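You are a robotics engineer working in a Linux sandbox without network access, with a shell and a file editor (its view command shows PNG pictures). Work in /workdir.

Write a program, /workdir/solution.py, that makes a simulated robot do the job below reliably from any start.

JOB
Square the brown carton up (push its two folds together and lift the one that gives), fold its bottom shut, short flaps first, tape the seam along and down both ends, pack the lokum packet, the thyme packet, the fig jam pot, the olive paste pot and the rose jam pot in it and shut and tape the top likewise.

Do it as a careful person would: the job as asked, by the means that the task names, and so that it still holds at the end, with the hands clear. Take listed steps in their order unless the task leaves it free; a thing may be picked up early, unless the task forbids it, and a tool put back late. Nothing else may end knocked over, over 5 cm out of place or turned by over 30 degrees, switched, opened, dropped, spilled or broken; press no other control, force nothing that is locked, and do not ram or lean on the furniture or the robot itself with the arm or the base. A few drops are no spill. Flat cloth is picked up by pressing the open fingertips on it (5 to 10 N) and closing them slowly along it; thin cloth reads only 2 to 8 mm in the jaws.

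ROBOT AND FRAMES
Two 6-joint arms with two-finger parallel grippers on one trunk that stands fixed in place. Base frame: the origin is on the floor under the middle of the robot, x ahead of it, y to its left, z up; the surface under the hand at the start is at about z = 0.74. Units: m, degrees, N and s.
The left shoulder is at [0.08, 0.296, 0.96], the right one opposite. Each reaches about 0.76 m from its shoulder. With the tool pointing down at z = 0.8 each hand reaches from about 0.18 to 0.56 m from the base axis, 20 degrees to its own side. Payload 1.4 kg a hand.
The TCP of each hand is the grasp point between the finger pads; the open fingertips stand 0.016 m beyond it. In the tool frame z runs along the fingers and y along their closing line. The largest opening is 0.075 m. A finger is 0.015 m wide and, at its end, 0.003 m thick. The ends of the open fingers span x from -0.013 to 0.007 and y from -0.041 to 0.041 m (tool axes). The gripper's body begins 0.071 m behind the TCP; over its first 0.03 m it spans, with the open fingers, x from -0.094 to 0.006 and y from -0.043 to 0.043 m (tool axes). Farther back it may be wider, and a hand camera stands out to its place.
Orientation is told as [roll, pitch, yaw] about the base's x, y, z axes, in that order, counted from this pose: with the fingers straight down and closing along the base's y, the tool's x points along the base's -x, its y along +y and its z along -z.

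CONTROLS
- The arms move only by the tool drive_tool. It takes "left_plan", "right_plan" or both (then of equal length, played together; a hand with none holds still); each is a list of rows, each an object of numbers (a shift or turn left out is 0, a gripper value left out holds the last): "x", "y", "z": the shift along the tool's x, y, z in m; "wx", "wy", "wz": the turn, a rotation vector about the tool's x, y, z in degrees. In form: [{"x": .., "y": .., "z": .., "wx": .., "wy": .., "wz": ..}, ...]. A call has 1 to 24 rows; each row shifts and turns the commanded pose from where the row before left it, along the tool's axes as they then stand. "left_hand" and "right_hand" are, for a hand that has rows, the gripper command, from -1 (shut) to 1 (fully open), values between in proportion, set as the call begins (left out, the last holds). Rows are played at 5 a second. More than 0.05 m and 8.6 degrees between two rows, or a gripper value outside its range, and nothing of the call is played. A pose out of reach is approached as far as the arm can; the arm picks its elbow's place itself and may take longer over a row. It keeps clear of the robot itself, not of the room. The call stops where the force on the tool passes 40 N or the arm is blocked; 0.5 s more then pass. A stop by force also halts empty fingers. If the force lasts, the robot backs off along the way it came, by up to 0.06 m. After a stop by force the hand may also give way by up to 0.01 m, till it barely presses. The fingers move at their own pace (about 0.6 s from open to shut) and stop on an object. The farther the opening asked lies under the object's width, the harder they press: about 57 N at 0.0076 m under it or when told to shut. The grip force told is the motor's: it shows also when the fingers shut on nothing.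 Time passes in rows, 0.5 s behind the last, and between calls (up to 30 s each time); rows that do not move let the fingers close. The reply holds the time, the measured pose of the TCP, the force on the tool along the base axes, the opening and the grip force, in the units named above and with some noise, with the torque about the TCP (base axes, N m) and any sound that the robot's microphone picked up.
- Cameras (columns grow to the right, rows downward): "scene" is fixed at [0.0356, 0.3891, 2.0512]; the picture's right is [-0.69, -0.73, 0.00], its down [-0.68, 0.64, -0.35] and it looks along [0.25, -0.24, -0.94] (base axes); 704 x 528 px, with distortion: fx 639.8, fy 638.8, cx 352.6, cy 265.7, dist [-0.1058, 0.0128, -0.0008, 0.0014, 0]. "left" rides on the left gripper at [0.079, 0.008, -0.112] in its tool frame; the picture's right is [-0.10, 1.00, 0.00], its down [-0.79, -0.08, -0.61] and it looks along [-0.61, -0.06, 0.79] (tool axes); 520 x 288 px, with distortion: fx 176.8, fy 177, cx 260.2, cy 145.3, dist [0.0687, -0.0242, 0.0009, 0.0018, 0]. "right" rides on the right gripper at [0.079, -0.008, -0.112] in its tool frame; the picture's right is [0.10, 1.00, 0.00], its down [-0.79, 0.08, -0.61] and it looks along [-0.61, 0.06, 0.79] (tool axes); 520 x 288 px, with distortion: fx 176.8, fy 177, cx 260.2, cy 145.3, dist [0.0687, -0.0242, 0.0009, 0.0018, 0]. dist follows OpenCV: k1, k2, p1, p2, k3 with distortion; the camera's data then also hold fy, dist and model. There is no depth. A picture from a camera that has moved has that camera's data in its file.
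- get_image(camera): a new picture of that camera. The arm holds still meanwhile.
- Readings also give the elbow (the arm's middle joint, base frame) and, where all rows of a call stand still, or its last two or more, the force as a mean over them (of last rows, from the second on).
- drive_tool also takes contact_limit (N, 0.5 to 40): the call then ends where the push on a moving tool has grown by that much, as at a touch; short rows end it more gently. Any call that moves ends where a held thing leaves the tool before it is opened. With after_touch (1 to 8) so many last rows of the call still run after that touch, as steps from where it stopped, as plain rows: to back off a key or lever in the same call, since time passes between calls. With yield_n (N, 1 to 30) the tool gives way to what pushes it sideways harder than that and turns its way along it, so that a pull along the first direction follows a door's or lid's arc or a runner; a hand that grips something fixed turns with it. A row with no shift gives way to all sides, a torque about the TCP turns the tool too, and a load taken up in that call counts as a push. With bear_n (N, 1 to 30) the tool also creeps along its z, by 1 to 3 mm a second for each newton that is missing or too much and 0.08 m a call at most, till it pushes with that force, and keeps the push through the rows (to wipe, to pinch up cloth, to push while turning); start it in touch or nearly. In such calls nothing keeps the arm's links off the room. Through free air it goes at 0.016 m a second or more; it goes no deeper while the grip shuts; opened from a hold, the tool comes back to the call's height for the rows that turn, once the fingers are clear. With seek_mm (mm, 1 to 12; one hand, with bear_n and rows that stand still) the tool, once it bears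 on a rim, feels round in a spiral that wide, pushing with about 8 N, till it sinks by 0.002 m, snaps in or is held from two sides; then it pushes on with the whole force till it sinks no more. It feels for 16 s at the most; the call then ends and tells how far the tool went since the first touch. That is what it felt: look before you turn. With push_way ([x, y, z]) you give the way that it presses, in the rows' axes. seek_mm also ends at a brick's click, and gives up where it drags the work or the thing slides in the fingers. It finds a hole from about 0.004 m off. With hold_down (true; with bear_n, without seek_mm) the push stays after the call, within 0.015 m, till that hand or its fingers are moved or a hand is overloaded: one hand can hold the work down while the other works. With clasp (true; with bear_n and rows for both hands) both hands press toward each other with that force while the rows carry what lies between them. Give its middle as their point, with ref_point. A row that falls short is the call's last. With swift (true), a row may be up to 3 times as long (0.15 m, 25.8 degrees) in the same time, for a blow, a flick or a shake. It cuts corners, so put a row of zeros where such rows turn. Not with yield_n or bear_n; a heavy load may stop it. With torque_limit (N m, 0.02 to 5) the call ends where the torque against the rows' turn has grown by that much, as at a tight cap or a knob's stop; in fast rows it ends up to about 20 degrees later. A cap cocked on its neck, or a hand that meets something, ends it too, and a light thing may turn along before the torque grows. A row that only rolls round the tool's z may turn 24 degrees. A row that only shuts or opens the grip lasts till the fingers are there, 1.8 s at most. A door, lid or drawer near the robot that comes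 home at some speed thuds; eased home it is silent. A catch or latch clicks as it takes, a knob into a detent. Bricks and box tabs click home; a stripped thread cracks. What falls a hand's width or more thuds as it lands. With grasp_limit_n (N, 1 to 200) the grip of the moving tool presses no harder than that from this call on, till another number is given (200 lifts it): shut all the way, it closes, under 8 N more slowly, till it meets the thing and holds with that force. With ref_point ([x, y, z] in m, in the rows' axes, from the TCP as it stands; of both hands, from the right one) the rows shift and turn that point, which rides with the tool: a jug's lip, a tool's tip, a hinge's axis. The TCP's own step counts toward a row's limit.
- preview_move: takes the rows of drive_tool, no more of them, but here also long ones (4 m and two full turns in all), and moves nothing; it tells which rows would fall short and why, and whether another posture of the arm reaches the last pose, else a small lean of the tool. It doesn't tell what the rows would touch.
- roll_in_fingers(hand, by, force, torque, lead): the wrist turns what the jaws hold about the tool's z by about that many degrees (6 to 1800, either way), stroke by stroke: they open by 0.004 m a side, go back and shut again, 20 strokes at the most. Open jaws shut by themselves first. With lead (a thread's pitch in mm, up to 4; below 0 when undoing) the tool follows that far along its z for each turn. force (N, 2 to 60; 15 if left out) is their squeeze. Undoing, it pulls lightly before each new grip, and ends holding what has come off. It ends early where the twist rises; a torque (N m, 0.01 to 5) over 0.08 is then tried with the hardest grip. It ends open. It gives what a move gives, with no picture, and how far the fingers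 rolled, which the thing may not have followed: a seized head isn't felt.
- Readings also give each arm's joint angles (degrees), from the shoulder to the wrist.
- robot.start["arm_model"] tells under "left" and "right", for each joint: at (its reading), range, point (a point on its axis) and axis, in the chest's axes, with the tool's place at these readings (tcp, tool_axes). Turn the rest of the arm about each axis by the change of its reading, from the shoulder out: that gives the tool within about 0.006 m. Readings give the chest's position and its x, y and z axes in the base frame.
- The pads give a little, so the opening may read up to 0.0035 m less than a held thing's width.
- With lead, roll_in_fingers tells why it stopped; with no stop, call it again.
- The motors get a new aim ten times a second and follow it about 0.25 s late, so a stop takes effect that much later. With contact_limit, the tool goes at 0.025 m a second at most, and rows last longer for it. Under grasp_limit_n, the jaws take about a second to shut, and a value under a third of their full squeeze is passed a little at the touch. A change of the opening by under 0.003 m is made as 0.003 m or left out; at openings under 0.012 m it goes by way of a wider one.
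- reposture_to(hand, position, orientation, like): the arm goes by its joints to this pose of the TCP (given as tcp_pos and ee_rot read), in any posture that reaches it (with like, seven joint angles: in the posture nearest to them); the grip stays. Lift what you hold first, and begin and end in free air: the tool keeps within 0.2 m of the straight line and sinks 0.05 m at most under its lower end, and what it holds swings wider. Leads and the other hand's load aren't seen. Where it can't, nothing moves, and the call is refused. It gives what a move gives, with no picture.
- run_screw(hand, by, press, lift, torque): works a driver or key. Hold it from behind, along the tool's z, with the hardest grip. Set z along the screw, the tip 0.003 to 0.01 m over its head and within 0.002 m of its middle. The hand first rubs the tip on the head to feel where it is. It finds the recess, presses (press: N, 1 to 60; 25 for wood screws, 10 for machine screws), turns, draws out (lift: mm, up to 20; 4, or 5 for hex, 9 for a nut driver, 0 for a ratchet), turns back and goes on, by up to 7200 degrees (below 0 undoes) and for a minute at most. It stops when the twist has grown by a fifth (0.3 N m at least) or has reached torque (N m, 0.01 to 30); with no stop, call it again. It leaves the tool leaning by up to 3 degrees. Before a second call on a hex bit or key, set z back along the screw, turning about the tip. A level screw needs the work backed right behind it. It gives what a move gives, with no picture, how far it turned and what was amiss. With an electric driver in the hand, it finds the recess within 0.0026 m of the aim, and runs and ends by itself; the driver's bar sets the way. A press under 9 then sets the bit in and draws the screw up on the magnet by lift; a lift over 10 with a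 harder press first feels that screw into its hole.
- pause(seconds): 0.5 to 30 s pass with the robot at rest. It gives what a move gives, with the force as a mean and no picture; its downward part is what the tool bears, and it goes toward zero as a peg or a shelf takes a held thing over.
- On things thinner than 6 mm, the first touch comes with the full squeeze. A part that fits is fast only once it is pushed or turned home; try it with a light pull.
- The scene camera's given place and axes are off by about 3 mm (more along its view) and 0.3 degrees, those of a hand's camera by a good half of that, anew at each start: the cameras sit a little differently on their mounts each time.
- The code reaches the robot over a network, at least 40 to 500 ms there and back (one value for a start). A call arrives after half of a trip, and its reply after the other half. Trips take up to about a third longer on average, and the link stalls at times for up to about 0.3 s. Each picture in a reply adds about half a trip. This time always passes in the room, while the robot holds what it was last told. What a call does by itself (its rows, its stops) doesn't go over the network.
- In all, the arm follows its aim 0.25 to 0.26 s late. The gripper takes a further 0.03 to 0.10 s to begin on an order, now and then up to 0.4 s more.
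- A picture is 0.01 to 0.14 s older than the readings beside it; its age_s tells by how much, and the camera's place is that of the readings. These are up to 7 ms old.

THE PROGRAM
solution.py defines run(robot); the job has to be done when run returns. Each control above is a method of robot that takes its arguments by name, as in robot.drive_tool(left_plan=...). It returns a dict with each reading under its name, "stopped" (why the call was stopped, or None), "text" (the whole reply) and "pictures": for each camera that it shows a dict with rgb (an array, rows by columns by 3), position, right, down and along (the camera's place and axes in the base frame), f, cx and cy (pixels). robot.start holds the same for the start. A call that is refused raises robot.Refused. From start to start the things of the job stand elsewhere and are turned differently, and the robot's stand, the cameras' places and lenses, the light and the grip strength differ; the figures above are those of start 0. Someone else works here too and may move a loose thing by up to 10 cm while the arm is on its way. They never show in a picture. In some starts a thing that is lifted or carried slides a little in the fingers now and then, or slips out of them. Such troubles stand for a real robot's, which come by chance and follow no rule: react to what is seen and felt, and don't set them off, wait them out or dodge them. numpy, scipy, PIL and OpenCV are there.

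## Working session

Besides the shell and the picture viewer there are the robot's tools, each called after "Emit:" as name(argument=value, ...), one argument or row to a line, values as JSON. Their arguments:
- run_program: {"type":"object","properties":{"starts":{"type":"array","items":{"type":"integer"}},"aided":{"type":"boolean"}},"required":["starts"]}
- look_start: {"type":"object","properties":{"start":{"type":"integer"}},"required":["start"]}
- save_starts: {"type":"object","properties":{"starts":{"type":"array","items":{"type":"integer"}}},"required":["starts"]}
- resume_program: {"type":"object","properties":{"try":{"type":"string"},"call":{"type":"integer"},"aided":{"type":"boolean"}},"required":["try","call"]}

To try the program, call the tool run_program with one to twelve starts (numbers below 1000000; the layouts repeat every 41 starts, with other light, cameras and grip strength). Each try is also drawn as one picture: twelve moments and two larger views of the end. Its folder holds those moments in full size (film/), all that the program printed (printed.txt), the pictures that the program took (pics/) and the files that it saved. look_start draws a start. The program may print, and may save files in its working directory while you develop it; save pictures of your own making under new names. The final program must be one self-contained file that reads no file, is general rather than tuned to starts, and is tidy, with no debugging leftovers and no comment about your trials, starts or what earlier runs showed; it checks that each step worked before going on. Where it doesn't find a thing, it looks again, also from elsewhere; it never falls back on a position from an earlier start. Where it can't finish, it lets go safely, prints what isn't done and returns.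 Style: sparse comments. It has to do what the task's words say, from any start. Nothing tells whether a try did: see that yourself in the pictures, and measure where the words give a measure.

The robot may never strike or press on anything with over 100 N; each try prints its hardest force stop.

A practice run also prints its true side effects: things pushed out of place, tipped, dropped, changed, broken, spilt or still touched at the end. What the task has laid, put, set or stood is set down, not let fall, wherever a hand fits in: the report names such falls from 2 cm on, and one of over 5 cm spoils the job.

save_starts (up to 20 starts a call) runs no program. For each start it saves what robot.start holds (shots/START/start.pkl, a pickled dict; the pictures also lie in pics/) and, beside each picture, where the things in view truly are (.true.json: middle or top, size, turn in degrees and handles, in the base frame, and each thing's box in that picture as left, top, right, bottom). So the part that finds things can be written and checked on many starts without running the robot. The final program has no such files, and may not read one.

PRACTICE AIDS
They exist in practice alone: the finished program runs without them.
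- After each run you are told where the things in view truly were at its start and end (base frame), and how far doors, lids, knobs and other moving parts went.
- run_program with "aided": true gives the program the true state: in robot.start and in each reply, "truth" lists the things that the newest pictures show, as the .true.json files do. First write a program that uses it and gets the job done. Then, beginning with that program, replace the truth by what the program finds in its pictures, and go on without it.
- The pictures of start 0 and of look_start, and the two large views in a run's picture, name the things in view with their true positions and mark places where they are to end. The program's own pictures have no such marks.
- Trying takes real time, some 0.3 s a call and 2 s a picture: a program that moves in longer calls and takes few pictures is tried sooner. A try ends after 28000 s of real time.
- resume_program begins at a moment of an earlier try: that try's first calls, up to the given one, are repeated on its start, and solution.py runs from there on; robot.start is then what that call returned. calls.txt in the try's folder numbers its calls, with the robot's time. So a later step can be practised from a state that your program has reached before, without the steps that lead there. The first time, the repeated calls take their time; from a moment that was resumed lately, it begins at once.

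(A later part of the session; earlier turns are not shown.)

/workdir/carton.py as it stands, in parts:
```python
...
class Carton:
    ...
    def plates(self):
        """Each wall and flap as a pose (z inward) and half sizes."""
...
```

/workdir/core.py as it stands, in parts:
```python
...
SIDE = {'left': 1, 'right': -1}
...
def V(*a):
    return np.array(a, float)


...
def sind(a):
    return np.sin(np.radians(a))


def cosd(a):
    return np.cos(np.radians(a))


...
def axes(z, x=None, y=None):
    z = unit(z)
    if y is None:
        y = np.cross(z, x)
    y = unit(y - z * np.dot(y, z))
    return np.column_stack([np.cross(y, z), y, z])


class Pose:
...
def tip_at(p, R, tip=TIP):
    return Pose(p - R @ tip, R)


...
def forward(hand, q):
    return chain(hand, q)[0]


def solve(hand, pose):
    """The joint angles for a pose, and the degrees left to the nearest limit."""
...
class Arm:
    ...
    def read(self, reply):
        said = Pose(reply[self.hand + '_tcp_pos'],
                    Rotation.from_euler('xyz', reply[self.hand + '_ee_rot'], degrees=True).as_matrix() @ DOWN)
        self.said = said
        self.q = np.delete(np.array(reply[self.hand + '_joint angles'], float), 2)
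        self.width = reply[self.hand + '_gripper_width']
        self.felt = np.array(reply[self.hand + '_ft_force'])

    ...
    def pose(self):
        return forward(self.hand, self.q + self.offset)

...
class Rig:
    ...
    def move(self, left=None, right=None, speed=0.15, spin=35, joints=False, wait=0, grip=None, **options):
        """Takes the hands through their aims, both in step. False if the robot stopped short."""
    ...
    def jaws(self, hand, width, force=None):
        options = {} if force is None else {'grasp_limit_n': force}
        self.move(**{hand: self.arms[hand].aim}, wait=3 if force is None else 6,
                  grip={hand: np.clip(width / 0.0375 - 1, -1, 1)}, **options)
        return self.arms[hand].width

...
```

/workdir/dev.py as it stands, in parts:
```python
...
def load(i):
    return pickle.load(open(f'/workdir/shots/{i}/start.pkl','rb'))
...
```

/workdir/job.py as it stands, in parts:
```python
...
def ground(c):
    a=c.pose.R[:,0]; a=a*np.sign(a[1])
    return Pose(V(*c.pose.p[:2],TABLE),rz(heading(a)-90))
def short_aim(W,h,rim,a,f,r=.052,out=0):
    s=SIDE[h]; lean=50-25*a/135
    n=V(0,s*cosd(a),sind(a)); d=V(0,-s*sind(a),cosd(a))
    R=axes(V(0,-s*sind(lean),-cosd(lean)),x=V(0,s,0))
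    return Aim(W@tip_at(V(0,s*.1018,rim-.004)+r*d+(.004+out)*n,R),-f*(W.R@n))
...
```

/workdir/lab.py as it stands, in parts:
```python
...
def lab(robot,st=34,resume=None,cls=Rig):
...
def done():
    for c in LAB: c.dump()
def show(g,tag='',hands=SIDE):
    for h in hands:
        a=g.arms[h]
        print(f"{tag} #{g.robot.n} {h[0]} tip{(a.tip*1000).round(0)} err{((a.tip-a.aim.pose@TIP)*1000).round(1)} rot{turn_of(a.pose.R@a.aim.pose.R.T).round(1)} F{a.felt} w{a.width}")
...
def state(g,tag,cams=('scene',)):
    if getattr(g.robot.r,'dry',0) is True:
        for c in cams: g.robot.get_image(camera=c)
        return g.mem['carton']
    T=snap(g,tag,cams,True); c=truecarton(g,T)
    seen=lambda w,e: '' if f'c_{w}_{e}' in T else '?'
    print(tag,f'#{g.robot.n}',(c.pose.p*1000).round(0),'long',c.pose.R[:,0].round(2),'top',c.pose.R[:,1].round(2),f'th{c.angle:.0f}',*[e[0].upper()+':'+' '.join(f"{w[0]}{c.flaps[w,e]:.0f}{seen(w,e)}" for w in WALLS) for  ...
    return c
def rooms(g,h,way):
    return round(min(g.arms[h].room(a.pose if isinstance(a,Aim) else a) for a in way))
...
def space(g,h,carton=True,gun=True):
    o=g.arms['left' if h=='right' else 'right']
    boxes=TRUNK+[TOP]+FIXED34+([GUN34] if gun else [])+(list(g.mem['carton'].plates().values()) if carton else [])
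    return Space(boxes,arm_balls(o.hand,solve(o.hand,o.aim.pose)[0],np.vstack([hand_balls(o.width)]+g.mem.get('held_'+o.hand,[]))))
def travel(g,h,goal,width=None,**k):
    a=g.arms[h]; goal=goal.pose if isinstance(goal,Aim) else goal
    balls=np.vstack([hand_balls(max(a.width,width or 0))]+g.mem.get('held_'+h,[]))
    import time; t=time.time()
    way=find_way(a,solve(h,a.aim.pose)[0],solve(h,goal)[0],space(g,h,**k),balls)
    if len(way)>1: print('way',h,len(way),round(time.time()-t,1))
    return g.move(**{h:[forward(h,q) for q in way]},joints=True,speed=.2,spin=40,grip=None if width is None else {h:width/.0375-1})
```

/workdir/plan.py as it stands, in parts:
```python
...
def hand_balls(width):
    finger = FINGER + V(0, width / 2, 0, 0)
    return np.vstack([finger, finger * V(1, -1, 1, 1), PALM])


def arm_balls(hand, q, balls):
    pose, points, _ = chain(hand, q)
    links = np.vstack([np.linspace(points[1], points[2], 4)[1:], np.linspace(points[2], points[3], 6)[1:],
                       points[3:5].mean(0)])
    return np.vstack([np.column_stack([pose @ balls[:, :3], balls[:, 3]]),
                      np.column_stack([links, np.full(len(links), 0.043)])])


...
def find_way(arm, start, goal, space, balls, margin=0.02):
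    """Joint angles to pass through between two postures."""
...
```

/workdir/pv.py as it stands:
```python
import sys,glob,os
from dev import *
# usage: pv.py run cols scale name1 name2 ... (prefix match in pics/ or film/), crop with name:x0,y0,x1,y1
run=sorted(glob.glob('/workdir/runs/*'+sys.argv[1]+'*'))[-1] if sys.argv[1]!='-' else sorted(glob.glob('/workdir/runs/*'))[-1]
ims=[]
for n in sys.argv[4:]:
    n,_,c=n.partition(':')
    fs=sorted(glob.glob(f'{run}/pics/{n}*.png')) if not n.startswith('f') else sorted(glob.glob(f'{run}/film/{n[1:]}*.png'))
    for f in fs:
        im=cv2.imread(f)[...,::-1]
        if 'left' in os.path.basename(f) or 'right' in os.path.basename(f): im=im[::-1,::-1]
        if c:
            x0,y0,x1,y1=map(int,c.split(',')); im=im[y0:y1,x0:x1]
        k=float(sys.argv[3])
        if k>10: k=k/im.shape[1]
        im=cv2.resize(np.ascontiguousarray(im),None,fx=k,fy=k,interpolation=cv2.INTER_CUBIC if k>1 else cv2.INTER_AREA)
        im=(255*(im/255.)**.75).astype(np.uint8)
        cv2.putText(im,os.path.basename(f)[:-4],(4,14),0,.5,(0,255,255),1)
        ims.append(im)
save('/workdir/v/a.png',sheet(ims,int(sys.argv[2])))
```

```bash
cd /workdir; python - <<'E'
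import re
s=open('lab.py').read()
i=s.index('def travel(')
s=s[:i]+'''def travel(g,h,goal,width=None,**k):
    a=g.arms[h]; goal=goal.pose if isinstance(goal,Aim) else goal
    balls=np.vstack([hand_balls(max(a.width,width or 0))]+g.mem.get('held_'+h,[]))
    for _ in range(3):
        way=find_way(a,solve(h,a.aim.pose)[0],solve(h,goal)[0],space(g,h,**k),balls)
        if g.move(**{h:[forward(h,q) for q in way]},joints=True,speed=.2,spin=40): break
    if width is not None and abs(width-a.width)>.003: g.jaws(h,width)
'''
open('lab.py','w').write(s)
E
cat > solution.py <<'E'
import sys
sys.path.insert(0,'/workdir')
from job import *
def run(robot):
    g=lab(robot,resume=('022',85)); c=g.mem['carton']
    W=ground(c); rim=.173
    both=lambda f:{h:f(h) for h in SIDE}
    g.move(right=g.right.aim.pose+V(-.01,-.03,.01))
    for h in ('right','left'): travel(g,h,short_aim(W,h,rim,0,0,out=.04),0)
    g.move(**both(lambda h:short_aim(W,h,rim,0,0,out=.01))); c=state(g,'b')
    for a in (30,60,90,135):
        g.move(**both(lambda h:[short_aim(W,h,rim,b,3) for b in range(a-15,a+1,15)]),speed=.05,wait=1); show(g); c=state(g,f'c{a}',['scene','left'])
        if abs(c.angle-90)>30: break
    done()
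E
python dry.py | grep -v '^ #'
```

```text
   TIGHT right call 86 -0.1 [ 14.  39.  37.  87.  67. -73.]
   TIGHT right call 87 0.5 [ -10.   22.   88.   80.   40. -103.]
   TIGHT left call 89 -0.7 [ 23.  17.  93.  42.  43. -58.]
dry time 18.5
```

Emit:
resume_program(
  try="022_start34",
  call=85,
  aided=true,
)

```text
start 34: the program ran to its end; ended at 177 s after 9 calls; force stops 0; side effects: w carton left bottom is still touched; w carton right bottom is still touched; picture: runs/023_start34/film.png
truly, at the start (base frame, m): brown carton middle [0.444, -0.048, 0.742], turned -100.0 degrees; lokum packet middle [0.545, 0.395, 0.759], turned -77.0 degrees; brown carton inside top [0.4, -0.04, 0.813], turned -100.0 degrees; thyme packet middle [0.571, 0.278, 0.761], turned -77.0 degrees; fig jam pot middle [0.614, 0.441, 0.765], turned -77.0 degrees; olive paste pot middle [0.632, 0.363, 0.765], turned -77.0 degrees; rose jam pot middle [0.649, 0.285, 0.765], turned -77.0 degrees; brown carton left bottom flap middle [0.368, -0.004, 0.748], turned to 0.0 degrees (shut 90.0, open 0.0); brown carton front bottom flap middle [0.359, -0.033, 0.742], turned to 0.0 degrees (shut 90.0, open 0.0); brown carton back bottom flap middle [0.334, -0.171, 0.751], turned to 0.0 degrees (shut 90.0, open 0.0); brown carton left wall middle [0.449, -0.019, 0.748], turned to 2.0 degrees (shut 90.0, open 0.0); brown carton back wall middle [0.419, -0.186, 0.751], turned to 178.0 degrees (shut 90.0, open 0.0); brown carton left top flap middle [0.53, -0.033, 0.748], turned to 0.0 degrees (shut 90.0, open 0.0); brown carton front top flap middle [0.529, -0.063, 0.742], turned to 0.0 degrees (shut 90.0, open 0.0); brown carton back top flap middle [0.504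, -0.201, 0.751], turned to 0.0 degrees (shut 90.0, open 0.0)
truly, at the end (base frame, m): brown carton middle [0.347, -0.09, 0.861], turned -56.0 degrees; lokum packet middle [0.545, 0.395, 0.759], turned -77.0 degrees; brown carton inside top [0.406, -0.05, 0.906], turned -56.0 degrees; thyme packet middle [0.571, 0.278, 0.761], turned -77.0 degrees; fig jam pot middle [0.614, 0.441, 0.765], turned -77.0 degrees; olive paste pot middle [0.632, 0.363, 0.765], turned -77.0 degrees; rose jam pot middle [0.649, 0.285, 0.765], turned -77.0 degrees; brown carton right bottom flap middle [0.474, -0.183, 0.944], turned to 4.6 degrees (shut 90.0, open 0.0); brown carton left bottom flap middle [0.361, -0.02, 0.944], turned to 4.4 degrees (shut 90.0, open 0.0); brown carton front bottom flap middle [0.346, -0.09, 0.948], turned to -1.1 degrees (shut 90.0, open 0.0); brown carton back bottom flap middle [0.492, -0.11, 0.947], turned to -8.1 degrees (shut 90.0, open 0.0); brown carton right wall middle [0.473, -0.186, 0.861], turned to 45.4 degrees (shut 90.0, open 0.0); brown carton left wall middle [0.361, -0.017, 0.861], turned to 45.4 degrees (shut 90.0, open 0.0); brown carton back wall middle [0.488, -0.113, 0.861], turned to 134.6 degrees (shut 90.0, open 0.0); brown carton right top flap middle [0.473, -0.186, 0.779], turned to 0.0 degrees (shut 90.0, open 0.0); brown carton left top flap middle [0.361, -0.018, 0.779], turned to 1.2 degrees (shut 90.0, open 0.0)
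truly, parts that move: brown carton left bottom flap turns from 90 (shut) to 0 (open) degrees: 0 at the start, 0 to 4.4 on the way, 4.4 at the end; brown carton front bottom flap turns from 90 (shut) to 0 (open) degrees: 0 at the start, -1.1 to 1.2 on the way, -1.1 at the end; brown carton back bottom flap turns from 90 (shut) to 0 (open) degrees: 0 at the start, -8.1 to 0 on the way, -8.1 at the end; brown carton left wall turns from 90 (shut) to 0 (open) degrees: 2 at the start, 2 to 75.5 on the way, 45.4 at the end; brown carton back wall turns from 90 (shut) to 0 (open) degrees: 178 at the start, 104.5 to 178 on the way, 134.6 at the end; brown carton left top flap turns from 90 (shut) to 0 (open) degrees: 0 at the start, 0 to 1.2 on the way, 1.2 at the end; brown carton front top flap turns from 90 (shut) to 0 (open) degrees: 0 at the start, 0 to 0 on the way, 0 at the end; brown carton back top flap turns from 90 (shut) to 0 (open) degrees: 0 at the start, 0 to 0 on the way, 0 at the end
b #91 [ 423. -103.  861.] long [-0.01 -1.   -0.  ] top [-0.  0. -1.] th76 B:f1 r1 b-8 l0 T:f0? r0 b0? l1 
 #92 l tip[419. -27. 952.] err[-2.3 -2.9 -4.1] rot[-0.3  0.4 -0.7] F[-4.3  3.8 -1.8] w0.0
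 #92 r tip[ 416. -177.  952.] err[-3.8  4.9 -4.4] rot[0.6 1.  0.4] F[ 0.4 -2.5 -0.6] w0.0
c30 #94 [ 417. -102.  861.] long [ 0.56 -0.83  0.  ] top [-0. -0. -1.] th45 B:f-1 r5 b-8 l4 T:f0? r0 b0? l1
```

```bash
cd /workdir
cat >> job.py <<'E'
def short_aim(W,h,rim,a,f,r=.052,out=0,x=0):
    s=SIDE[h]; lean=50-25*a/135
    n=V(0,s*cosd(a),sind(a)); d=V(0,-s*sind(a),cosd(a))
    R=axes(V(0,-s*sind(lean),-cosd(lean)),x=V(0,s,0))
    return Aim(W@tip_at(V(x,s*.1018,rim-.004)+r*d+(.004+out)*n,R),-f*(W.R@n))
def apart(g,L,R,wl=0,wr=0):
    P=lambda a:a.pose if isinstance(a,Aim) else a
    a=arm_balls('left',solve('left',P(L))[0],hand_balls(wl)); b=arm_balls('right',solve('right',P(R))[0],hand_balls(wr))
    return round(1000*(np.linalg.norm(a[:,None,:3]-b[:,:3],axis=2)-a[:,None,3]-b[:,3]).min())
E
cat > solution.py <<'E'
import sys
sys.path.insert(0,'/workdir')
from job import *
def run(robot):
    g=lab(robot,resume=('021',79)); c=g.mem['carton']
    if getattr(robot,'dry',0) is True: g.mem['carton']=pickle.loads(pickle.load(open('/workdir/runs/022_start34/state.pkl','rb'))[85])['mem']['carton']
    c=state(g,'a',['scene','right'])
    W=ground(c); rim=.173
    x=lambda a:np.interp(a,(20,75),(.04,-.01))
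    A=lambda a,f,**k:short_aim(W,'left',rim,a,f,x=x(a),**k)
    print([apart(g,A(a,0),g.right.aim) for a in range(0,136,15)],rooms(g,'left',[A(a,0) for a in range(0,136,15)]))
    travel(g,'left',A(0,0,out=.04),0)
    g.move(left=A(0,0,out=.01)); 
    last=0
    for a in (30,60,90):
        g.move(left=[A(b,1+b/45) for b in range(a-15,a+1,15)],speed=.05,wait=1); show(g,'',['left']); c=state(g,f'c{a}',['scene','left'])
        if abs(c.angle-90)>30: return done()
    for a in (90,110,135,150):
        g.move(left=[A(b,3) for b in (min(a,90),a)],speed=.05,wait=5); show(g,'',['left']); c=state(g,f'd{a}',['scene','left'])
        g.move(left=[A(b,0) for b in range(a-15,14,-15)],speed=.08,wait=2); c=state(g,f'e{a}',['scene','left'])
        g.move(left=[A(b,2) for b in range(30,91,15)],speed=.06)
    done()
E
python dry.py | grep -v '^ #'
```

```text
[63, 44, 26, 12, 8, 7, 5, 10, 19, 26] 20
   TIGHT left call 82 -0.7 [ 21.  26.  80.  48.  43. -60.]
dry time 44.300000000000004
```

```bash
cd /workdir; cat solution.py; ls runs | tail -3
```

```text
import sys
sys.path.insert(0,'/workdir')
from job import *
def run(robot):
    g=lab(robot,resume=('021',79)); c=g.mem['carton']
    if getattr(robot,'dry',0) is True: g.mem['carton']=pickle.loads(pickle.load(open('/workdir/runs/022_start34/state.pkl','rb'))[85])['mem']['carton']
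    c=state(g,'a',['scene','right'])
    W=ground(c); rim=.173
    x=lambda a:np.interp(a,(20,75),(.04,-.01))
    A=lambda a,f,**k:short_aim(W,'left',rim,a,f,x=x(a),**k)
    print([apart(g,A(a,0),g.right.aim) for a in range(0,136,15)],rooms(g,'left',[A(a,0) for a in range(0,136,15)]))
    travel(g,'left',A(0,0,out=.04),0)
    g.move(left=A(0,0,out=.01)); 
    last=0
    for a in (30,60,90):
        g.move(left=[A(b,1+b/45) for b in range(a-15,a+1,15)],speed=.05,wait=1); show(g,'',['left']); c=state(g,f'c{a}',['scene','left'])
        if abs(c.angle-90)>30: return done()
    for a in (90,110,135,150):
        g.move(left=[A(b,3) for b in (min(a,90),a)],speed=.05,wait=5); show(g,'',['left']); c=state(g,f'd{a}',['scene','left'])
        g.move(left=[A(b,0) for b in range(a-15,14,-15)],speed=.08,wait=2); c=state(g,f'e{a}',['scene','left'])
        g.move(left=[A(b,2) for b in range(30,91,15)],speed=.06)
    done()
021_start34
022_start34
023_start34
```

Emit:
resume_program(
  try="021_start34",
  call=79,
  aided=true,
)

```text
start 34: the program ran to its end; ended at 202 s after 41 calls; force stops 0; side effects: w carton back bottom is still touched; w carton left bottom is still touched; picture: runs/024_start34/film.png
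truly, at the start (base frame, m): brown carton middle [0.444, -0.048, 0.742], turned -100.0 degrees; lokum packet middle [0.545, 0.395, 0.759], turned -77.0 degrees; brown carton inside top [0.4, -0.04, 0.813], turned -100.0 degrees; thyme packet middle [0.571, 0.278, 0.761], turned -77.0 degrees; fig jam pot middle [0.614, 0.441, 0.765], turned -77.0 degrees; olive paste pot middle [0.632, 0.363, 0.765], turned -77.0 degrees; rose jam pot middle [0.649, 0.285, 0.765], turned -77.0 degrees; brown carton left bottom flap middle [0.368, -0.004, 0.748], turned to 0.0 degrees (shut 90.0, open 0.0); brown carton front bottom flap middle [0.359, -0.033, 0.742], turned to 0.0 degrees (shut 90.0, open 0.0); brown carton back bottom flap middle [0.334, -0.171, 0.751], turned to 0.0 degrees (shut 90.0, open 0.0); brown carton left wall middle [0.449, -0.019, 0.748], turned to 2.0 degrees (shut 90.0, open 0.0); brown carton back wall middle [0.419, -0.186, 0.751], turned to 178.0 degrees (shut 90.0, open 0.0); brown carton left top flap middle [0.53, -0.033, 0.748], turned to 0.0 degrees (shut 90.0, open 0.0); brown carton front top flap middle [0.529, -0.063, 0.742], turned to 0.0 degrees (shut 90.0, open 0.0); brown carton back top flap middle [0.504, -0.201, 0.751], turned to 0.0 degrees (shut 90.0, open 0.0)
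truly, at the end (base frame, m): brown carton middle [0.348, -0.185, 0.864], turned -91.0 degrees; lokum packet middle [0.545, 0.395, 0.759], turned -77.0 degrees; brown carton inside top [0.419, -0.186, 0.909], turned -91.0 degrees; thyme packet middle [0.571, 0.278, 0.761], turned -77.0 degrees; fig jam pot middle [0.614, 0.441, 0.765], turned -77.0 degrees; olive paste pot middle [0.632, 0.363, 0.765], turned -77.0 degrees; rose jam pot middle [0.649, 0.285, 0.765], turned -77.0 degrees; brown carton back bottom flap middle [0.482, -0.132, 0.95], turned to -1.8 degrees (shut 90.0, open 0.0); brown carton left bottom flap middle [0.416, -0.058, 0.944], turned to 3.6 degrees (shut 90.0, open 0.0); brown carton left wall middle [0.416, -0.058, 0.861], turned to 112.3 degrees (shut 90.0, open 0.0); brown carton back wall middle [0.482, -0.134, 0.864], turned to 67.7 degrees (shut 90.0, open 0.0); brown carton right bottom flap middle [0.413, -0.259, 0.948], turned to 0.6 degrees (shut 90.0, open 0.0); brown carton front bottom flap middle [0.347, -0.184, 0.95], turned to 0.8 degrees (shut 90.0, open 0.0); brown carton left top flap middle [0.417, -0.061, 0.779], turned to 1.2 degrees (shut 90.0, open 0.0); brown carton right wall middle [0.414, -0.262, 0.866], turned to 112.3 degrees (shut 90.0, open 0.0); brown carton back top flap middle [0.482, -0.136, 0.777], turned to 0.1 degrees (shut 90.0, open 0.0)
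truly, parts that move: brown carton left bottom flap turns from 90 (shut) to 0 (open) degrees: 0 at the start, 0 to 14.5 on the way, 3.6 at the end; brown carton front bottom flap turns from 90 (shut) to 0 (open) degrees: 0 at the start, 0 to 1.2 on the way, 0.8 at the end; brown carton back bottom flap turns from 90 (shut) to 0 (open) degrees: 0 at the start, -25.6 to 0 on the way, -1.8 at the end; brown carton left wall turns from 90 (shut) to 0 (open) degrees: 2 at the start, 2 to 112.5 on the way, 112.3 at the end; brown carton back wall turns from 90 (shut) to 0 (open) degrees: 178 at the start, 67.5 to 178 on the way, 67.7 at the end; brown carton left top flap turns from 90 (shut) to 0 (open) degrees: 0 at the start, 0 to 1.2 on the way, 1.2 at the end; brown carton front top flap turns from 90 (shut) to 0 (open) degrees: 0 at the start, 0 to 0 on the way, 0 at the end; brown carton back top flap turns from 90 (shut) to 0 (open) degrees: 0 at the start, 0 to 0.1 on the way, 0.1 at the end
  863.] long [-0. -1. -0.] top [ 0.03  0.   -1.  ] th76 B:f1 r1 b-1 l0 T:f0? r-0? b0 l1? 
[63, 45, 27, 14, 10, 10, 8, 12, 21, 28] 21
 #84 l tip[454. -17. 951.] err[ 4.5  6.6 -4.9] rot[ 1.2 -0.2  0.9] F[-0.4  3.4  0.6] w0.0
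c30 #86 [ 415. -108.  863.] long [-0.01 -1.    0.  ] top [ 0.02 -0.   -1.  ] th76 B:f1 r1 b-2 l7 T:f0? r-0? b0 l1 
 #87 l tip[421. -35. 927.] err[ -0.5   8.7 -11.9] rot[2.4 1.2 1. ] F[ 7.9 -1.5  2.6] w0.0
c60 #89 [ 411. -142.  863.] long [-0.01 -1.    0.02] top [ 0.01 -0.02 -1.  ] th99 B:f1 r1 b-2 l7 T:f0? r-0? b0 l1 
 #90 l tip[411. -37. 910.] err[ 2.6 15.5 -2.7] rot[2.5 0.5 1.6] F[-3.5  6.7  2.3] w0.0
c90 #92 [ 411. -143.  864.] long [-0.02 -1.    0.02] top [ 0.01 -0.02 -1.  ] th100 B:f1 r1 b-2 l14 T:f0? r-0? b0 l1 
 #93 l tip[411. -37. 910.] err[ 2.6 15.5 -2.7] rot[2.5 0.5 1.6] F[-2.8  7.1  2.8] w0.0
d90 #95 [ 411. -143.  864.] long [-0.02 -1.    0.02] top [ 0.01 -0.02 -1.  ] th100 B:f1 r1 b-2 l14 T:f0? r-0? b0 l1 
e90 #98 [ 412. -147.  864.] long [-0.02 -1.    0.02] top [ 0.01 -0.02 -1.  ] th103 B:f1 r1 b-2 l2 T:f0? r-0? b0 l1 
  TXT# 100 left hand out of reach, approached as far as the arm can: row 2 (row 2: the arm would meet the other arm; short by 0.004 m and 1.0 degrees)
 #100 l tip[412. -42. 914.] err[ 3.9  8.8 19.4] rot[-1.4 -0.4  1.3] F[-3.4  7.2  3.1] w0.0
d110 #102 [ 412. -148.  863.] long [-0.02 -1.    0.02] top [ 0.01 -0.02 -1.  ] th103 B:f1 r1 b-2 l13 T:f0? r-0? b0 l1 
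e110 #105 [ 412. -151.  863.] long [-0.02 -1.    0.02] top [ 0.01 -0.02 -1.  ] th105 B:f1 r1 b-2 l1 T:f0? r-0? b0 l1 
  TXT# 107 left hand out of reach, approached as far as the arm can: row 4 (row 4: the arm would meet the other arm; short by 0.009 m and 2.0 degrees)
 #107 l tip[408. -41. 905.] err[ 0.1 -1.1 30. ] rot[-5.2  0.5  0.7] F[-4.7  5.1  1.9] w0.0
d135 #109 [ 412. -151.  864.] long [-0.02 -1.    0.02] top [ 0.01 -0.02 -1.  ] th105 B:f1 r1 b-2 l14 T:f0? r-0? b0 l1 
e135 #112 [ 414. -157.  864.] long [-0.02 -1.    0.02] top [ 0.01 -0.02 -1.  ] th110 B:f1 r1 b-2 l2 T:f0? r-0? b0 l1 
  TXT# 114 left hand out of reach, approached as far as the arm can: row 6 (row 6: the arm would meet the other arm; short by 0.004 m and 1.0 degrees)
 #114 l tip[407. -32. 899.] err[-1.  -2.2 33.5] rot[-6.5  0.6  0.5] F[0.9 1.7 3.8] w0.0
d150 #116 [ 414. -157.  864.] long [-0.02 -1.    0.02] top [ 0.01 -0.02 -1.  ] th110 B:f1 r1 b-2 l8 T:f0? r-0? b0 l1 
e150 #119 [ 415. -160.  864.] long [-0.02 -1.    0.02] top [ 0.01 -0.02 -1.  ] th112 B:f1 r1 b-2 l2 T:f0? r-0? b0 l1
```

```bash
cd /workdir
cat > solution.py <<'E'
import sys
sys.path.insert(0,'/workdir')
from job import *
def run(robot):
    g=lab(robot,resume=('024',86)); c=g.mem['carton']
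    rim=.173
    R=g.right.aim.pose; g.move(right=Aim(R,(0,0,-3)))
    W=ground(c)+V(0,.012,0)
    A=lambda a,f,**k:short_aim(W,'left',rim,a,f,**k)
    for f in (3,5,7,9,11,13):
        a=c.flaps['left','bottom']
        W=ground(c); P=c.plates()['left','bottom'][0]
        tip=g.left.tip; n=-P.R[:,2]
        aim=short_aim(W,'left',rim,a,0,x=.045); pose=aim.pose
        want=P@V(-.045*np.sign(P.R[0,0])*-1,-.017,-.004)
        g.move(left=Aim(tip_at(want,pose.R),-f*n),speed=.05,wait=2); show(g); c=state(g,f'f{f}',['scene','left'])
        if c.flaps['left','bottom']>45 or c.angle>103: break
    done()
E
python dry.py
```

```text
 #88 l tip[451. -31. 964.] err[ -7.4 -11.8   1. ] rot[-2.3  0.6 -2.2] F[0 0 0] w0.0
 #88 r tip[ 480. -120.  948.] err[-2.2 -3.  -7.3] rot[-0.4  1.1  0.1] F[0 0 0] w0.0024
 #91 l tip[445. -39. 967.] err[-12.9 -19.9   3.5] rot[-3.7  1.  -3.5] F[0 0 0] w0.0
 #91 r tip[ 480. -120.  948.] err[-2.2 -3.  -7.3] rot[-0.4  1.1  0.1] F[0 0 0] w0.0024
 #94 l tip[439. -47. 970.] err[-18.7 -27.9   6.2] rot[-5.   1.4 -4.8] F[0 0 0] w0.0
 #94 r tip[ 480. -120.  948.] err[-2.2 -3.  -7.3] rot[-0.4  1.1  0.1] F[0 0 0] w0.0024
 #97 l tip[433. -55. 972.] err[-24.6 -35.6   8.9] rot[-6.3  1.9 -6.1] F[0 0 0] w0.0
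 #97 r tip[ 480. -120.  948.] err[-2.2 -3.  -7.3] rot[-0.4  1.1  0.1] F[0 0 0] w0.0024
 #100 l tip[427. -63. 975.] err[-30.6 -43.2  11.7] rot[-7.7  2.3 -7.4] F[0 0 0] w0.0
 #100 r tip[ 480. -120.  948.] err[-2.2 -3.  -7.3] rot[-0.4  1.1  0.1] F[0 0 0] w0.0024
 #103 l tip[421. -70. 978.] err[-36.8 -50.5  14.5] rot[-9.   2.8 -8.8] F[0 0 0] w0.0
 #103 r tip[ 480. -120.  948.] err[-2.2 -3.  -7.3] rot[-0.4  1.1  0.1] F[0 0 0] w0.0024
dry time 8.9
```

Emit:
resume_program(
  try="024_start34",
  call=86,
  aided=true,
)

```text
start 34: the program ran to its end; ended at 177 s after 19 calls; force stops 0; side effects: w carton left bottom is still touched; w carton back bottom is still touched; picture: runs/025_start34/film.png
truly, at the start (base frame, m): brown carton middle [0.444, -0.048, 0.742], turned -100.0 degrees; lokum packet middle [0.545, 0.395, 0.759], turned -77.0 degrees; brown carton inside top [0.4, -0.04, 0.813], turned -100.0 degrees; thyme packet middle [0.571, 0.278, 0.761], turned -77.0 degrees; fig jam pot middle [0.614, 0.441, 0.765], turned -77.0 degrees; olive paste pot middle [0.632, 0.363, 0.765], turned -77.0 degrees; rose jam pot middle [0.649, 0.285, 0.765], turned -77.0 degrees; brown carton left bottom flap middle [0.368, -0.004, 0.748], turned to 0.0 degrees (shut 90.0, open 0.0); brown carton front bottom flap middle [0.359, -0.033, 0.742], turned to 0.0 degrees (shut 90.0, open 0.0); brown carton back bottom flap middle [0.334, -0.171, 0.751], turned to 0.0 degrees (shut 90.0, open 0.0); brown carton left wall middle [0.449, -0.019, 0.748], turned to 2.0 degrees (shut 90.0, open 0.0); brown carton back wall middle [0.419, -0.186, 0.751], turned to 178.0 degrees (shut 90.0, open 0.0); brown carton left top flap middle [0.53, -0.033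, 0.748], turned to 0.0 degrees (shut 90.0, open 0.0); brown carton front top flap middle [0.529, -0.063, 0.742], turned to 0.0 degrees (shut 90.0, open 0.0); brown carton back top flap middle [0.504, -0.201, 0.751], turned to 0.0 degrees (shut 90.0, open 0.0)
truly, at the end (base frame, m): brown carton middle [0.336, -0.123, 0.862], turned -92.0 degrees; lokum packet middle [0.545, 0.395, 0.759], turned -77.0 degrees; brown carton inside top [0.408, -0.125, 0.907], turned -92.0 degrees; thyme packet middle [0.571, 0.278, 0.761], turned -77.0 degrees; fig jam pot middle [0.614, 0.441, 0.765], turned -77.0 degrees; olive paste pot middle [0.632, 0.363, 0.765], turned -77.0 degrees; rose jam pot middle [0.649, 0.285, 0.765], turned -77.0 degrees; brown carton back bottom flap middle [0.48, -0.143, 0.948], turned to -2.9 degrees (shut 90.0, open 0.0); brown carton left bottom flap middle [0.408, -0.052, 0.937], turned to 36.3 degrees (shut 90.0, open 0.0); brown carton back wall middle [0.478, -0.144, 0.862], turned to 96.6 degrees (shut 90.0, open 0.0); brown carton left wall middle [0.411, -0.031, 0.861], turned to 83.4 degrees (shut 90.0, open 0.0); brown carton right bottom flap middle [0.404, -0.234, 0.945], turned to 0.6 degrees (shut 90.0, open 0.0); brown carton front bottom flap middle [0.335, -0.122, 0.948], turned to -1.6 degrees (shut 90.0, open 0.0); brown carton right wall middle [0.404, -0.235, 0.863], turned to 83.4 degrees (shut 90.0, open 0.0); brown carton left top flap middle [0.411, -0.033, 0.779], turned to 1.2 degrees (shut 90.0, open 0.0); brown carton back top flap middle [0.478, -0.144, 0.776], turned to 0.5 degrees (shut 90.0, open 0.0)
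truly, parts that move: brown carton left bottom flap turns from 90 (shut) to 0 (open) degrees: 0 at the start, 0 to 37.1 on the way, 36.3 at the end; brown carton front bottom flap turns from 90 (shut) to 0 (open) degrees: 0 at the start, -1.6 to 1.2 on the way, -1.6 at the end; brown carton back bottom flap turns from 90 (shut) to 0 (open) degrees: 0 at the start, -2.9 to 0 on the way, -2.9 at the end; brown carton left wall turns from 90 (shut) to 0 (open) degrees: 2 at the start, 2 to 83.6 on the way, 83.4 at the end; brown carton back wall turns from 90 (shut) to 0 (open) degrees: 178 at the start, 96.4 to 178 on the way, 96.6 at the end; brown carton left top flap turns from 90 (shut) to 0 (open) degrees: 0 at the start, 0 to 1.2 on the way, 1.2 at the end; brown carton front top flap turns from 90 (shut) to 0 (open) degrees: 0 at the start, 0 to 0 on the way, 0 at the end; brown carton back top flap turns from 90 (shut) to 0 (open) degrees: 0 at the start, -0.2 to 0.5 on the way, 0.5 at the end
 #88 l tip[456. -22. 960.] err[-1.5 -2.2 -3.3] rot[ 0.   0.3 -0.5] F[2.7 0.4 1.5] w0.0
 #88 r tip[ 479. -119.  951.] err[-2.9 -2.5 -4.2] rot[ 0.   1.1 -0.4] F[-6.7 -2.6 -2.1] w0.0024
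f3 #90 [ 410. -111.  862.] long [-0.02 -1.    0.01] top [-0.   -0.01 -1.  ] th76 B:f1 r1 b-2 l7 T:f0? r-0? b0 l1 
 #91 l tip[454. -28. 962.] err[-1.1 -5.7  0.3] rot[-0.9  0.1 -0.9] F[5.9 2.6 1.1] w0.0
 #91 r tip[ 478. -120.  951.] err[-3.9 -3.6 -4.3] rot[-0.1  1.3 -0.5] F[-5.6 -2.9 -1.5] w0.0024
f5 #93 [ 409. -112.  862.] long [-0.01 -1.    0.01] top [-0.   -0.01 -1.  ] th76 B:f0 r1 b-2 l11 T:f0? r-0? b0 l1 
 #94 l tip[448. -39. 962.] err[ -4.4 -12.6   1.5] rot[-2.   0.3 -1.5] F[5.7 1.6 2.9] w0.0
 #94 r tip[ 477. -122.  951.] err[-4.9 -4.8 -4.4] rot[-0.2  1.6 -0.6] F[-6.2 -3.8 -2.6] w0.0024
f7 #96 [ 407. -117.  862.] long [-0.02 -1.    0.01] top [-0.   -0.01 -1.  ] th79 B:f-1 r1 b-2 l20 T:f0? r-0? b-0 l1 
 #97 l tip[439. -54. 958.] err[-11.3 -16.8  -1.5] rot[-2.4  1.2 -2.5] F[-3.4  7.  -1.4] w0.0
 #97 r tip[ 476. -122.  951.] err[-5.8 -5.2 -4. ] rot[-0.2  1.8 -0.6] F[-5.  -2.8 -1.3] w0.0024
f9 #99 [ 405. -123.  863.] long [-0.02 -1.    0.01] top [-0.   -0.01 -1.  ] th84 B:f-1 r1 b-2 l32 T:f0? r-0? b-0 l1 
 #100 l tip[439. -65. 955.] err[ -9.1 -15.2  -0.9] rot[-3.1  1.7 -2.1] F[-4.3 10.2  0.7] w0.0
 #100 r tip[ 477. -128.  951.] err[ -4.7 -11.3  -4. ] rot[-0.   2.1 -1.2] F[ 4.8 -3.3  4.1] w0.0024
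f11 #102 [ 405. -128.  862.] long [-0.02 -1.    0.01] top [ 0.   -0.01 -1.  ] th84 B:f-2 r1 b-3 l37 T:f0? r-0? b-0 l1 
 #103 l tip[440. -70. 953.] err[ -8.3 -10.2   0.5] rot[-3.3  2.  -1.7] F[-5.2 14.2  2. ] w0.0
 #103 r tip[ 479. -133.  951.] err[ -3.2 -16.7  -4.5] rot[-0.1  2.2 -1.7] F[ 1.1 -7.1  1.7] w0.0024
f13 #105 [ 407. -133.  862.] long [-0.03 -1.    0.01] top [ 0.   -0.01 -1.  ] th83 B:f-2 r1 b-3 l36 T:f0? r-0? b0 l1
```

```bash
cd /workdir; python pv.py - 2 800 sf13_scene:330,120,560,330 sf13_left sf7_scene:330,120,560,330 sf7_left
```

```text
(no output)
```

View /workdir/v/a.png

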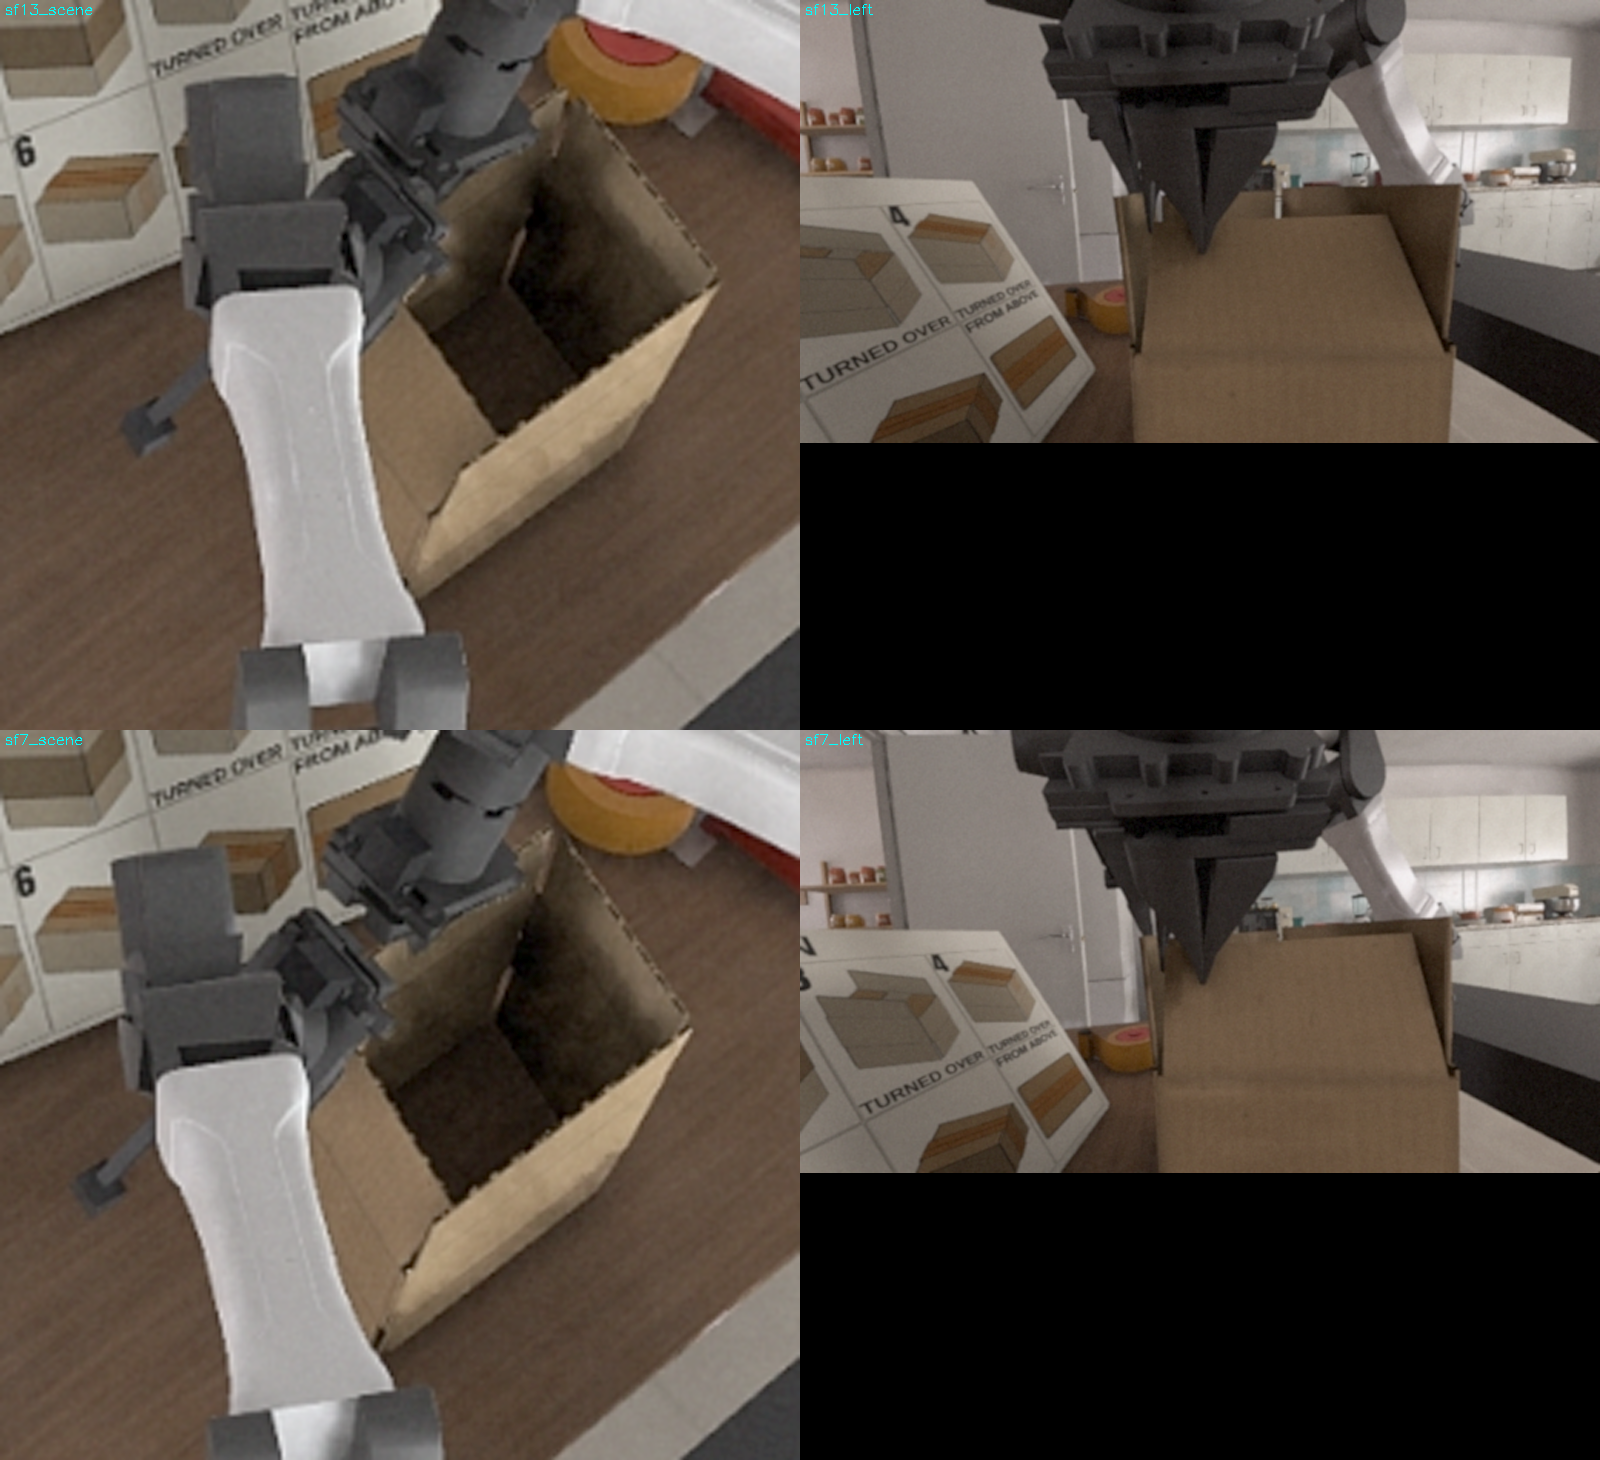

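```bash
cd /workdir
cat >> job.py <<'E'
def pinch(W,h,x,y,z,lean=35,out=0):
    s=SIDE[h]; R=axes(V(0,-s*sind(lean),-cosd(lean)),x=V(0,s,0))
    return W@tip_at(V(x,s*y,z+out),R)
def hold(g,h,c,wall,end,y=.05):
    W=ground(c); P=c.plates()[wall,end][0]; e=W.inv()@(P@V(0,ENDS[end]*(FLAP/2-.015),0))
    at=lambda out:pinch(W+W.R@V(0,e[1],0),h,e[0],y,e[2]-.012,out=out)
    g.jaws(h,.04); travel(g,h,at(.045)); g.move(**{h:at(0)},speed=.08); w=g.jaws(h,0)
    g.move(**{h:Aim(at(0),(0,0,-2))}); return w
def letgo(g,h):
    a=g.arms[h]; g.move(**{h:a.aim.pose}); g.jaws(h,.04); g.move(**{h:a.aim.pose+V(0,.02*SIDE[h],.045)})
E
cat > solution.py <<'E'
import sys
sys.path.insert(0,'/workdir')
from job import *
def run(robot):
    g=lab(robot,resume=('022',85)); c=g.mem['carton']
    g.move(right=g.right.aim.pose+V(-.0,-.03,.01))
    print(hold(g,'right',c,'back','bottom')); c=state(g,'a',['scene','right'])
    rim=.173
    def A(a,f,**k):
        P=c.plates()['back'][0]; W=ground(c); W=Pose(V(*P.p[:2],TABLE)-.0718*W.R[:,0],W.R)
        return short_aim(W,'left',rim,a,f,x=np.interp(a,(45,90),(.04,.005)),**k)
    print([apart(g,A(a,0),g.right.aim) for a in range(0,136,15)],rooms(g,'left',[A(a,0) for a in range(0,136,15)]))
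    travel(g,'left',A(0,0,out=.05),0)
    g.move(left=A(0,0,out=.025)); 
    for a in (30,60,90):
        g.move(left=[A(b,4) for b in range(a-15,a+1,15)],speed=.05,wait=1); show(g,'',['left']); c=state(g,f'c{a}',['scene','left'])
        if abs(c.angle-90)>18: return done()
    for a in (90,110,135,150):
        g.move(left=[A(b,4) for b in (min(a,90),a)],speed=.05,wait=5); show(g,'',['left']); c=state(g,f'd{a}',['scene','left'])
        g.move(left=[A(b,0) for b in range(a-15,4,-15)],speed=.08,wait=2); c=state(g,f'e{a}',['scene','left'])
        if a<150: g.move(left=[A(b,3) for b in range(30,91,15)],speed=.06)
    done()
E
python dry.py | grep -v '^ #'
```

```text
   TIGHT right call 86 -0.7 [ 13.  50.  31.  87.  67. -74.]
   TIGHT right call 87 -0.7 [ 13.  50.  31.  87.  67. -74.]
   TIGHT right call 88 -0.7 [  7.  40.  42.  88.  54. -79.]
0.0
[123, 104, 86, 70, 60, 56, 56, 56, 61, 69] 15
   TIGHT left call 94 -0.7 [ 22.  26.  80.  46.  43. -59.]
dry time 48.80000000000001
```

Emit:
resume_program(
  try="022_start34",
  call=85,
  aided=true,
)

```text
start 34: the program crashed; ended at 188 s after 26 calls; force stops 1, the hardest at 40 N; side effects: none; picture: runs/026_start34/film.png
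truly, at the start (base frame, m): brown carton middle [0.444, -0.048, 0.742], turned -100.0 degrees; lokum packet middle [0.545, 0.395, 0.759], turned -77.0 degrees; brown carton inside top [0.4, -0.04, 0.813], turned -100.0 degrees; thyme packet middle [0.571, 0.278, 0.761], turned -77.0 degrees; fig jam pot middle [0.614, 0.441, 0.765], turned -77.0 degrees; olive paste pot middle [0.632, 0.363, 0.765], turned -77.0 degrees; rose jam pot middle [0.649, 0.285, 0.765], turned -77.0 degrees; brown carton left bottom flap middle [0.368, -0.004, 0.748], turned to 0.0 degrees (shut 90.0, open 0.0); brown carton front bottom flap middle [0.359, -0.033, 0.742], turned to 0.0 degrees (shut 90.0, open 0.0); brown carton back bottom flap middle [0.334, -0.171, 0.751], turned to 0.0 degrees (shut 90.0, open 0.0); brown carton left wall middle [0.449, -0.019, 0.748], turned to 2.0 degrees (shut 90.0, open 0.0); brown carton back wall middle [0.419, -0.186, 0.751], turned to 178.0 degrees (shut 90.0, open 0.0); brown carton left top flap middle [0.53, -0.033, 0.748], turned to 0.0 degrees (shut 90.0, open 0.0); brown carton front top flap middle [0.529, -0.063, 0.742], turned to 0.0 degrees (shut 90.0, open 0.0); brown carton back top flap middle [0.504, -0.201, 0.751], turned to 0.0 degrees (shut 90.0, open 0.0)
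truly, at the end (base frame, m): brown carton middle [0.368, -0.248, 0.861], turned -80.0 degrees; lokum packet middle [0.545, 0.395, 0.759], turned -77.0 degrees; brown carton inside top [0.438, -0.236, 0.906], turned -80.0 degrees; thyme packet middle [0.571, 0.278, 0.761], turned -77.0 degrees; fig jam pot middle [0.614, 0.441, 0.765], turned -77.0 degrees; olive paste pot middle [0.632, 0.363, 0.765], turned -77.0 degrees; rose jam pot middle [0.649, 0.285, 0.765], turned -77.0 degrees; brown carton left wall middle [0.423, -0.149, 0.861], turned to 79.0 degrees (shut 90.0, open 0.0); brown carton back bottom flap middle [0.517, -0.249, 0.947], turned to -9.4 degrees (shut 90.0, open 0.0); brown carton left bottom flap middle [0.423, -0.149, 0.944], turned to 1.5 degrees (shut 90.0, open 0.0); brown carton left top flap middle [0.423, -0.149, 0.779], turned to 1.2 degrees (shut 90.0, open 0.0); brown carton back wall middle [0.511, -0.25, 0.861], turned to 101.0 degrees (shut 90.0, open 0.0); brown carton front bottom flap middle [0.368, -0.248, 0.948], turned to 1.1 degrees (shut 90.0, open 0.0); brown carton right bottom flap middle [0.456, -0.349, 0.944], turned to 0.6 degrees (shut 90.0, open 0.0); brown carton front top flap middle [0.368, -0.248, 0.775], turned to 1.2 degrees (shut 90.0, open 0.0); brown carton back top flap middle [0.511, -0.25, 0.775], turned to 0.1 degrees (shut 90.0, open 0.0)
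truly, parts that move: brown carton left bottom flap turns from 90 (shut) to 0 (open) degrees: 0 at the start, 0 to 1.8 on the way, 1.5 at the end; brown carton front bottom flap turns from 90 (shut) to 0 (open) degrees: 0 at the start, 0 to 1.2 on the way, 1.1 at the end; brown carton back bottom flap turns from 90 (shut) to 0 (open) degrees: 0 at the start, -9.4 to 0 on the way, -9.4 at the end; brown carton left wall turns from 90 (shut) to 0 (open) degrees: 2 at the start, 2 to 79 on the way, 79 at the end; brown carton back wall turns from 90 (shut) to 0 (open) degrees: 178 at the start, 101 to 178 on the way, 101 at the end; brown carton left top flap turns from 90 (shut) to 0 (open) degrees: 0 at the start, 0 to 1.2 on the way, 1.2 at the end; brown carton front top flap turns from 90 (shut) to 0 (open) degrees: 0 at the start, 0 to 1.2 on the way, 1.2 at the end; brown carton back top flap turns from 90 (shut) to 0 (open) degrees: 0 at the start, 0 to 0.1 on the way, 0.1 at the end
0.0
a #93 [ 450. -116.  861.] long [ 0.07 -1.   -0.  ] top [ 0.  0. -1.] th76 B:f1 r1 b-9 l0 T:f0? r0 b0 l1? 
[113, 94, 76, 60, 47, 39, 40, 40, 46, 54] 9
 #96 l tip[479. -64. 953.] err[ -4.5 -12.5  -3.4] rot[-1.5  0.1 -1.5] F[-10.4   5.9  -2.9] w0.0
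c30 #98 [ 445. -163.  861.] long [-0.01 -1.    0.  ] top [-0. -0. -1.] th76 B:f1 r1 b-9 l1 T:f0? r0? b0 l1 
 #99 l tip[423. -91. 848.] err[-47.9  31.  -90.7] rot[10.  12.8 -0.8] F[0.1 1.1 0. ] w0.0
c60 #101 [ 437. -238.  861.] long [ 0.13 -0.99 -0.  ] top [-0.  0. -1.] th78 B:f1 r1 b-9 l2 T:f1 r0? b0? l1 
  TXT# 102 left hand out of reach, approached as far as the arm can: row 2 (row 2: the arm would meet the other arm; short by 0.006 m and 1.0 degrees)
 #102 l tip[420. -98. 841.] err[-15.7 104.5 -71.8] rot[ 4.7 12.6 -7. ] F[-8.3  7.1 -0.7] w0.0
c90 #104 [ 439. -247.  861.] long [ 0.17 -0.99 -0.  ] top [-0.  0. -1.] th79 B:f1 r1 b-9 l2 T:f1 r0? b0 l1 
  TXT# 105 left hand out of reach, approached as far as the arm can: row 1 (row 1: the arm would meet the other arm; short by 0.007 m and 2.0 degrees)
 #105 l tip[420. -98. 841.] err[-16.9 112.8 -71.8] rot[ 4.5 12.7 -9. ] F[-7.   6.3  0.2] w0.0
d90 #107 [ 439. -247.  861.] long [ 0.17 -0.99  0.  ] top [-0. -0. -1.] th79 B:f1 r1 b-9 l2 T:f1 r0? b0 l1 
  TXT# 108 left hand out of reach, approached as far as the arm can: row 4 (row 4: the arm can't take that pose from this posture; short by 0.01 m and 1.0 degrees)
e90 #110 [ 439. -249.  861.] long [ 0.17 -0.99 -0.  ] top [ 0.  0. -1.] th79 B:f1 r1 b-9 l2 T:f1? r0? b0 l1 
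  STOP# 111 stopped in row 6 (left hand): the force on the tool passed its limit at 40 N (the readings are from after the 
  TXT# 111 stops so far: 1, the hardest at 40 N
Traceback (most recent call last):
  File "solution.py", line 19, in run
    g.move(left=[A(b,4) for b in (min(a,90),a)],speed=.05,wait=5); show(g,'',['left']); c=state(g,f'd{a}',['scene','left'])
    ~~~~~~^^^^^^^^^^^^^^^^^^^^^^^^^^^^^^^^^^^^^^^^^^^^^^^^^^^^^^^
  File "/workdir/core.py", line 270, in move
    raise Trouble('the arm has no way there')
core.Trouble: the arm has no way there
```

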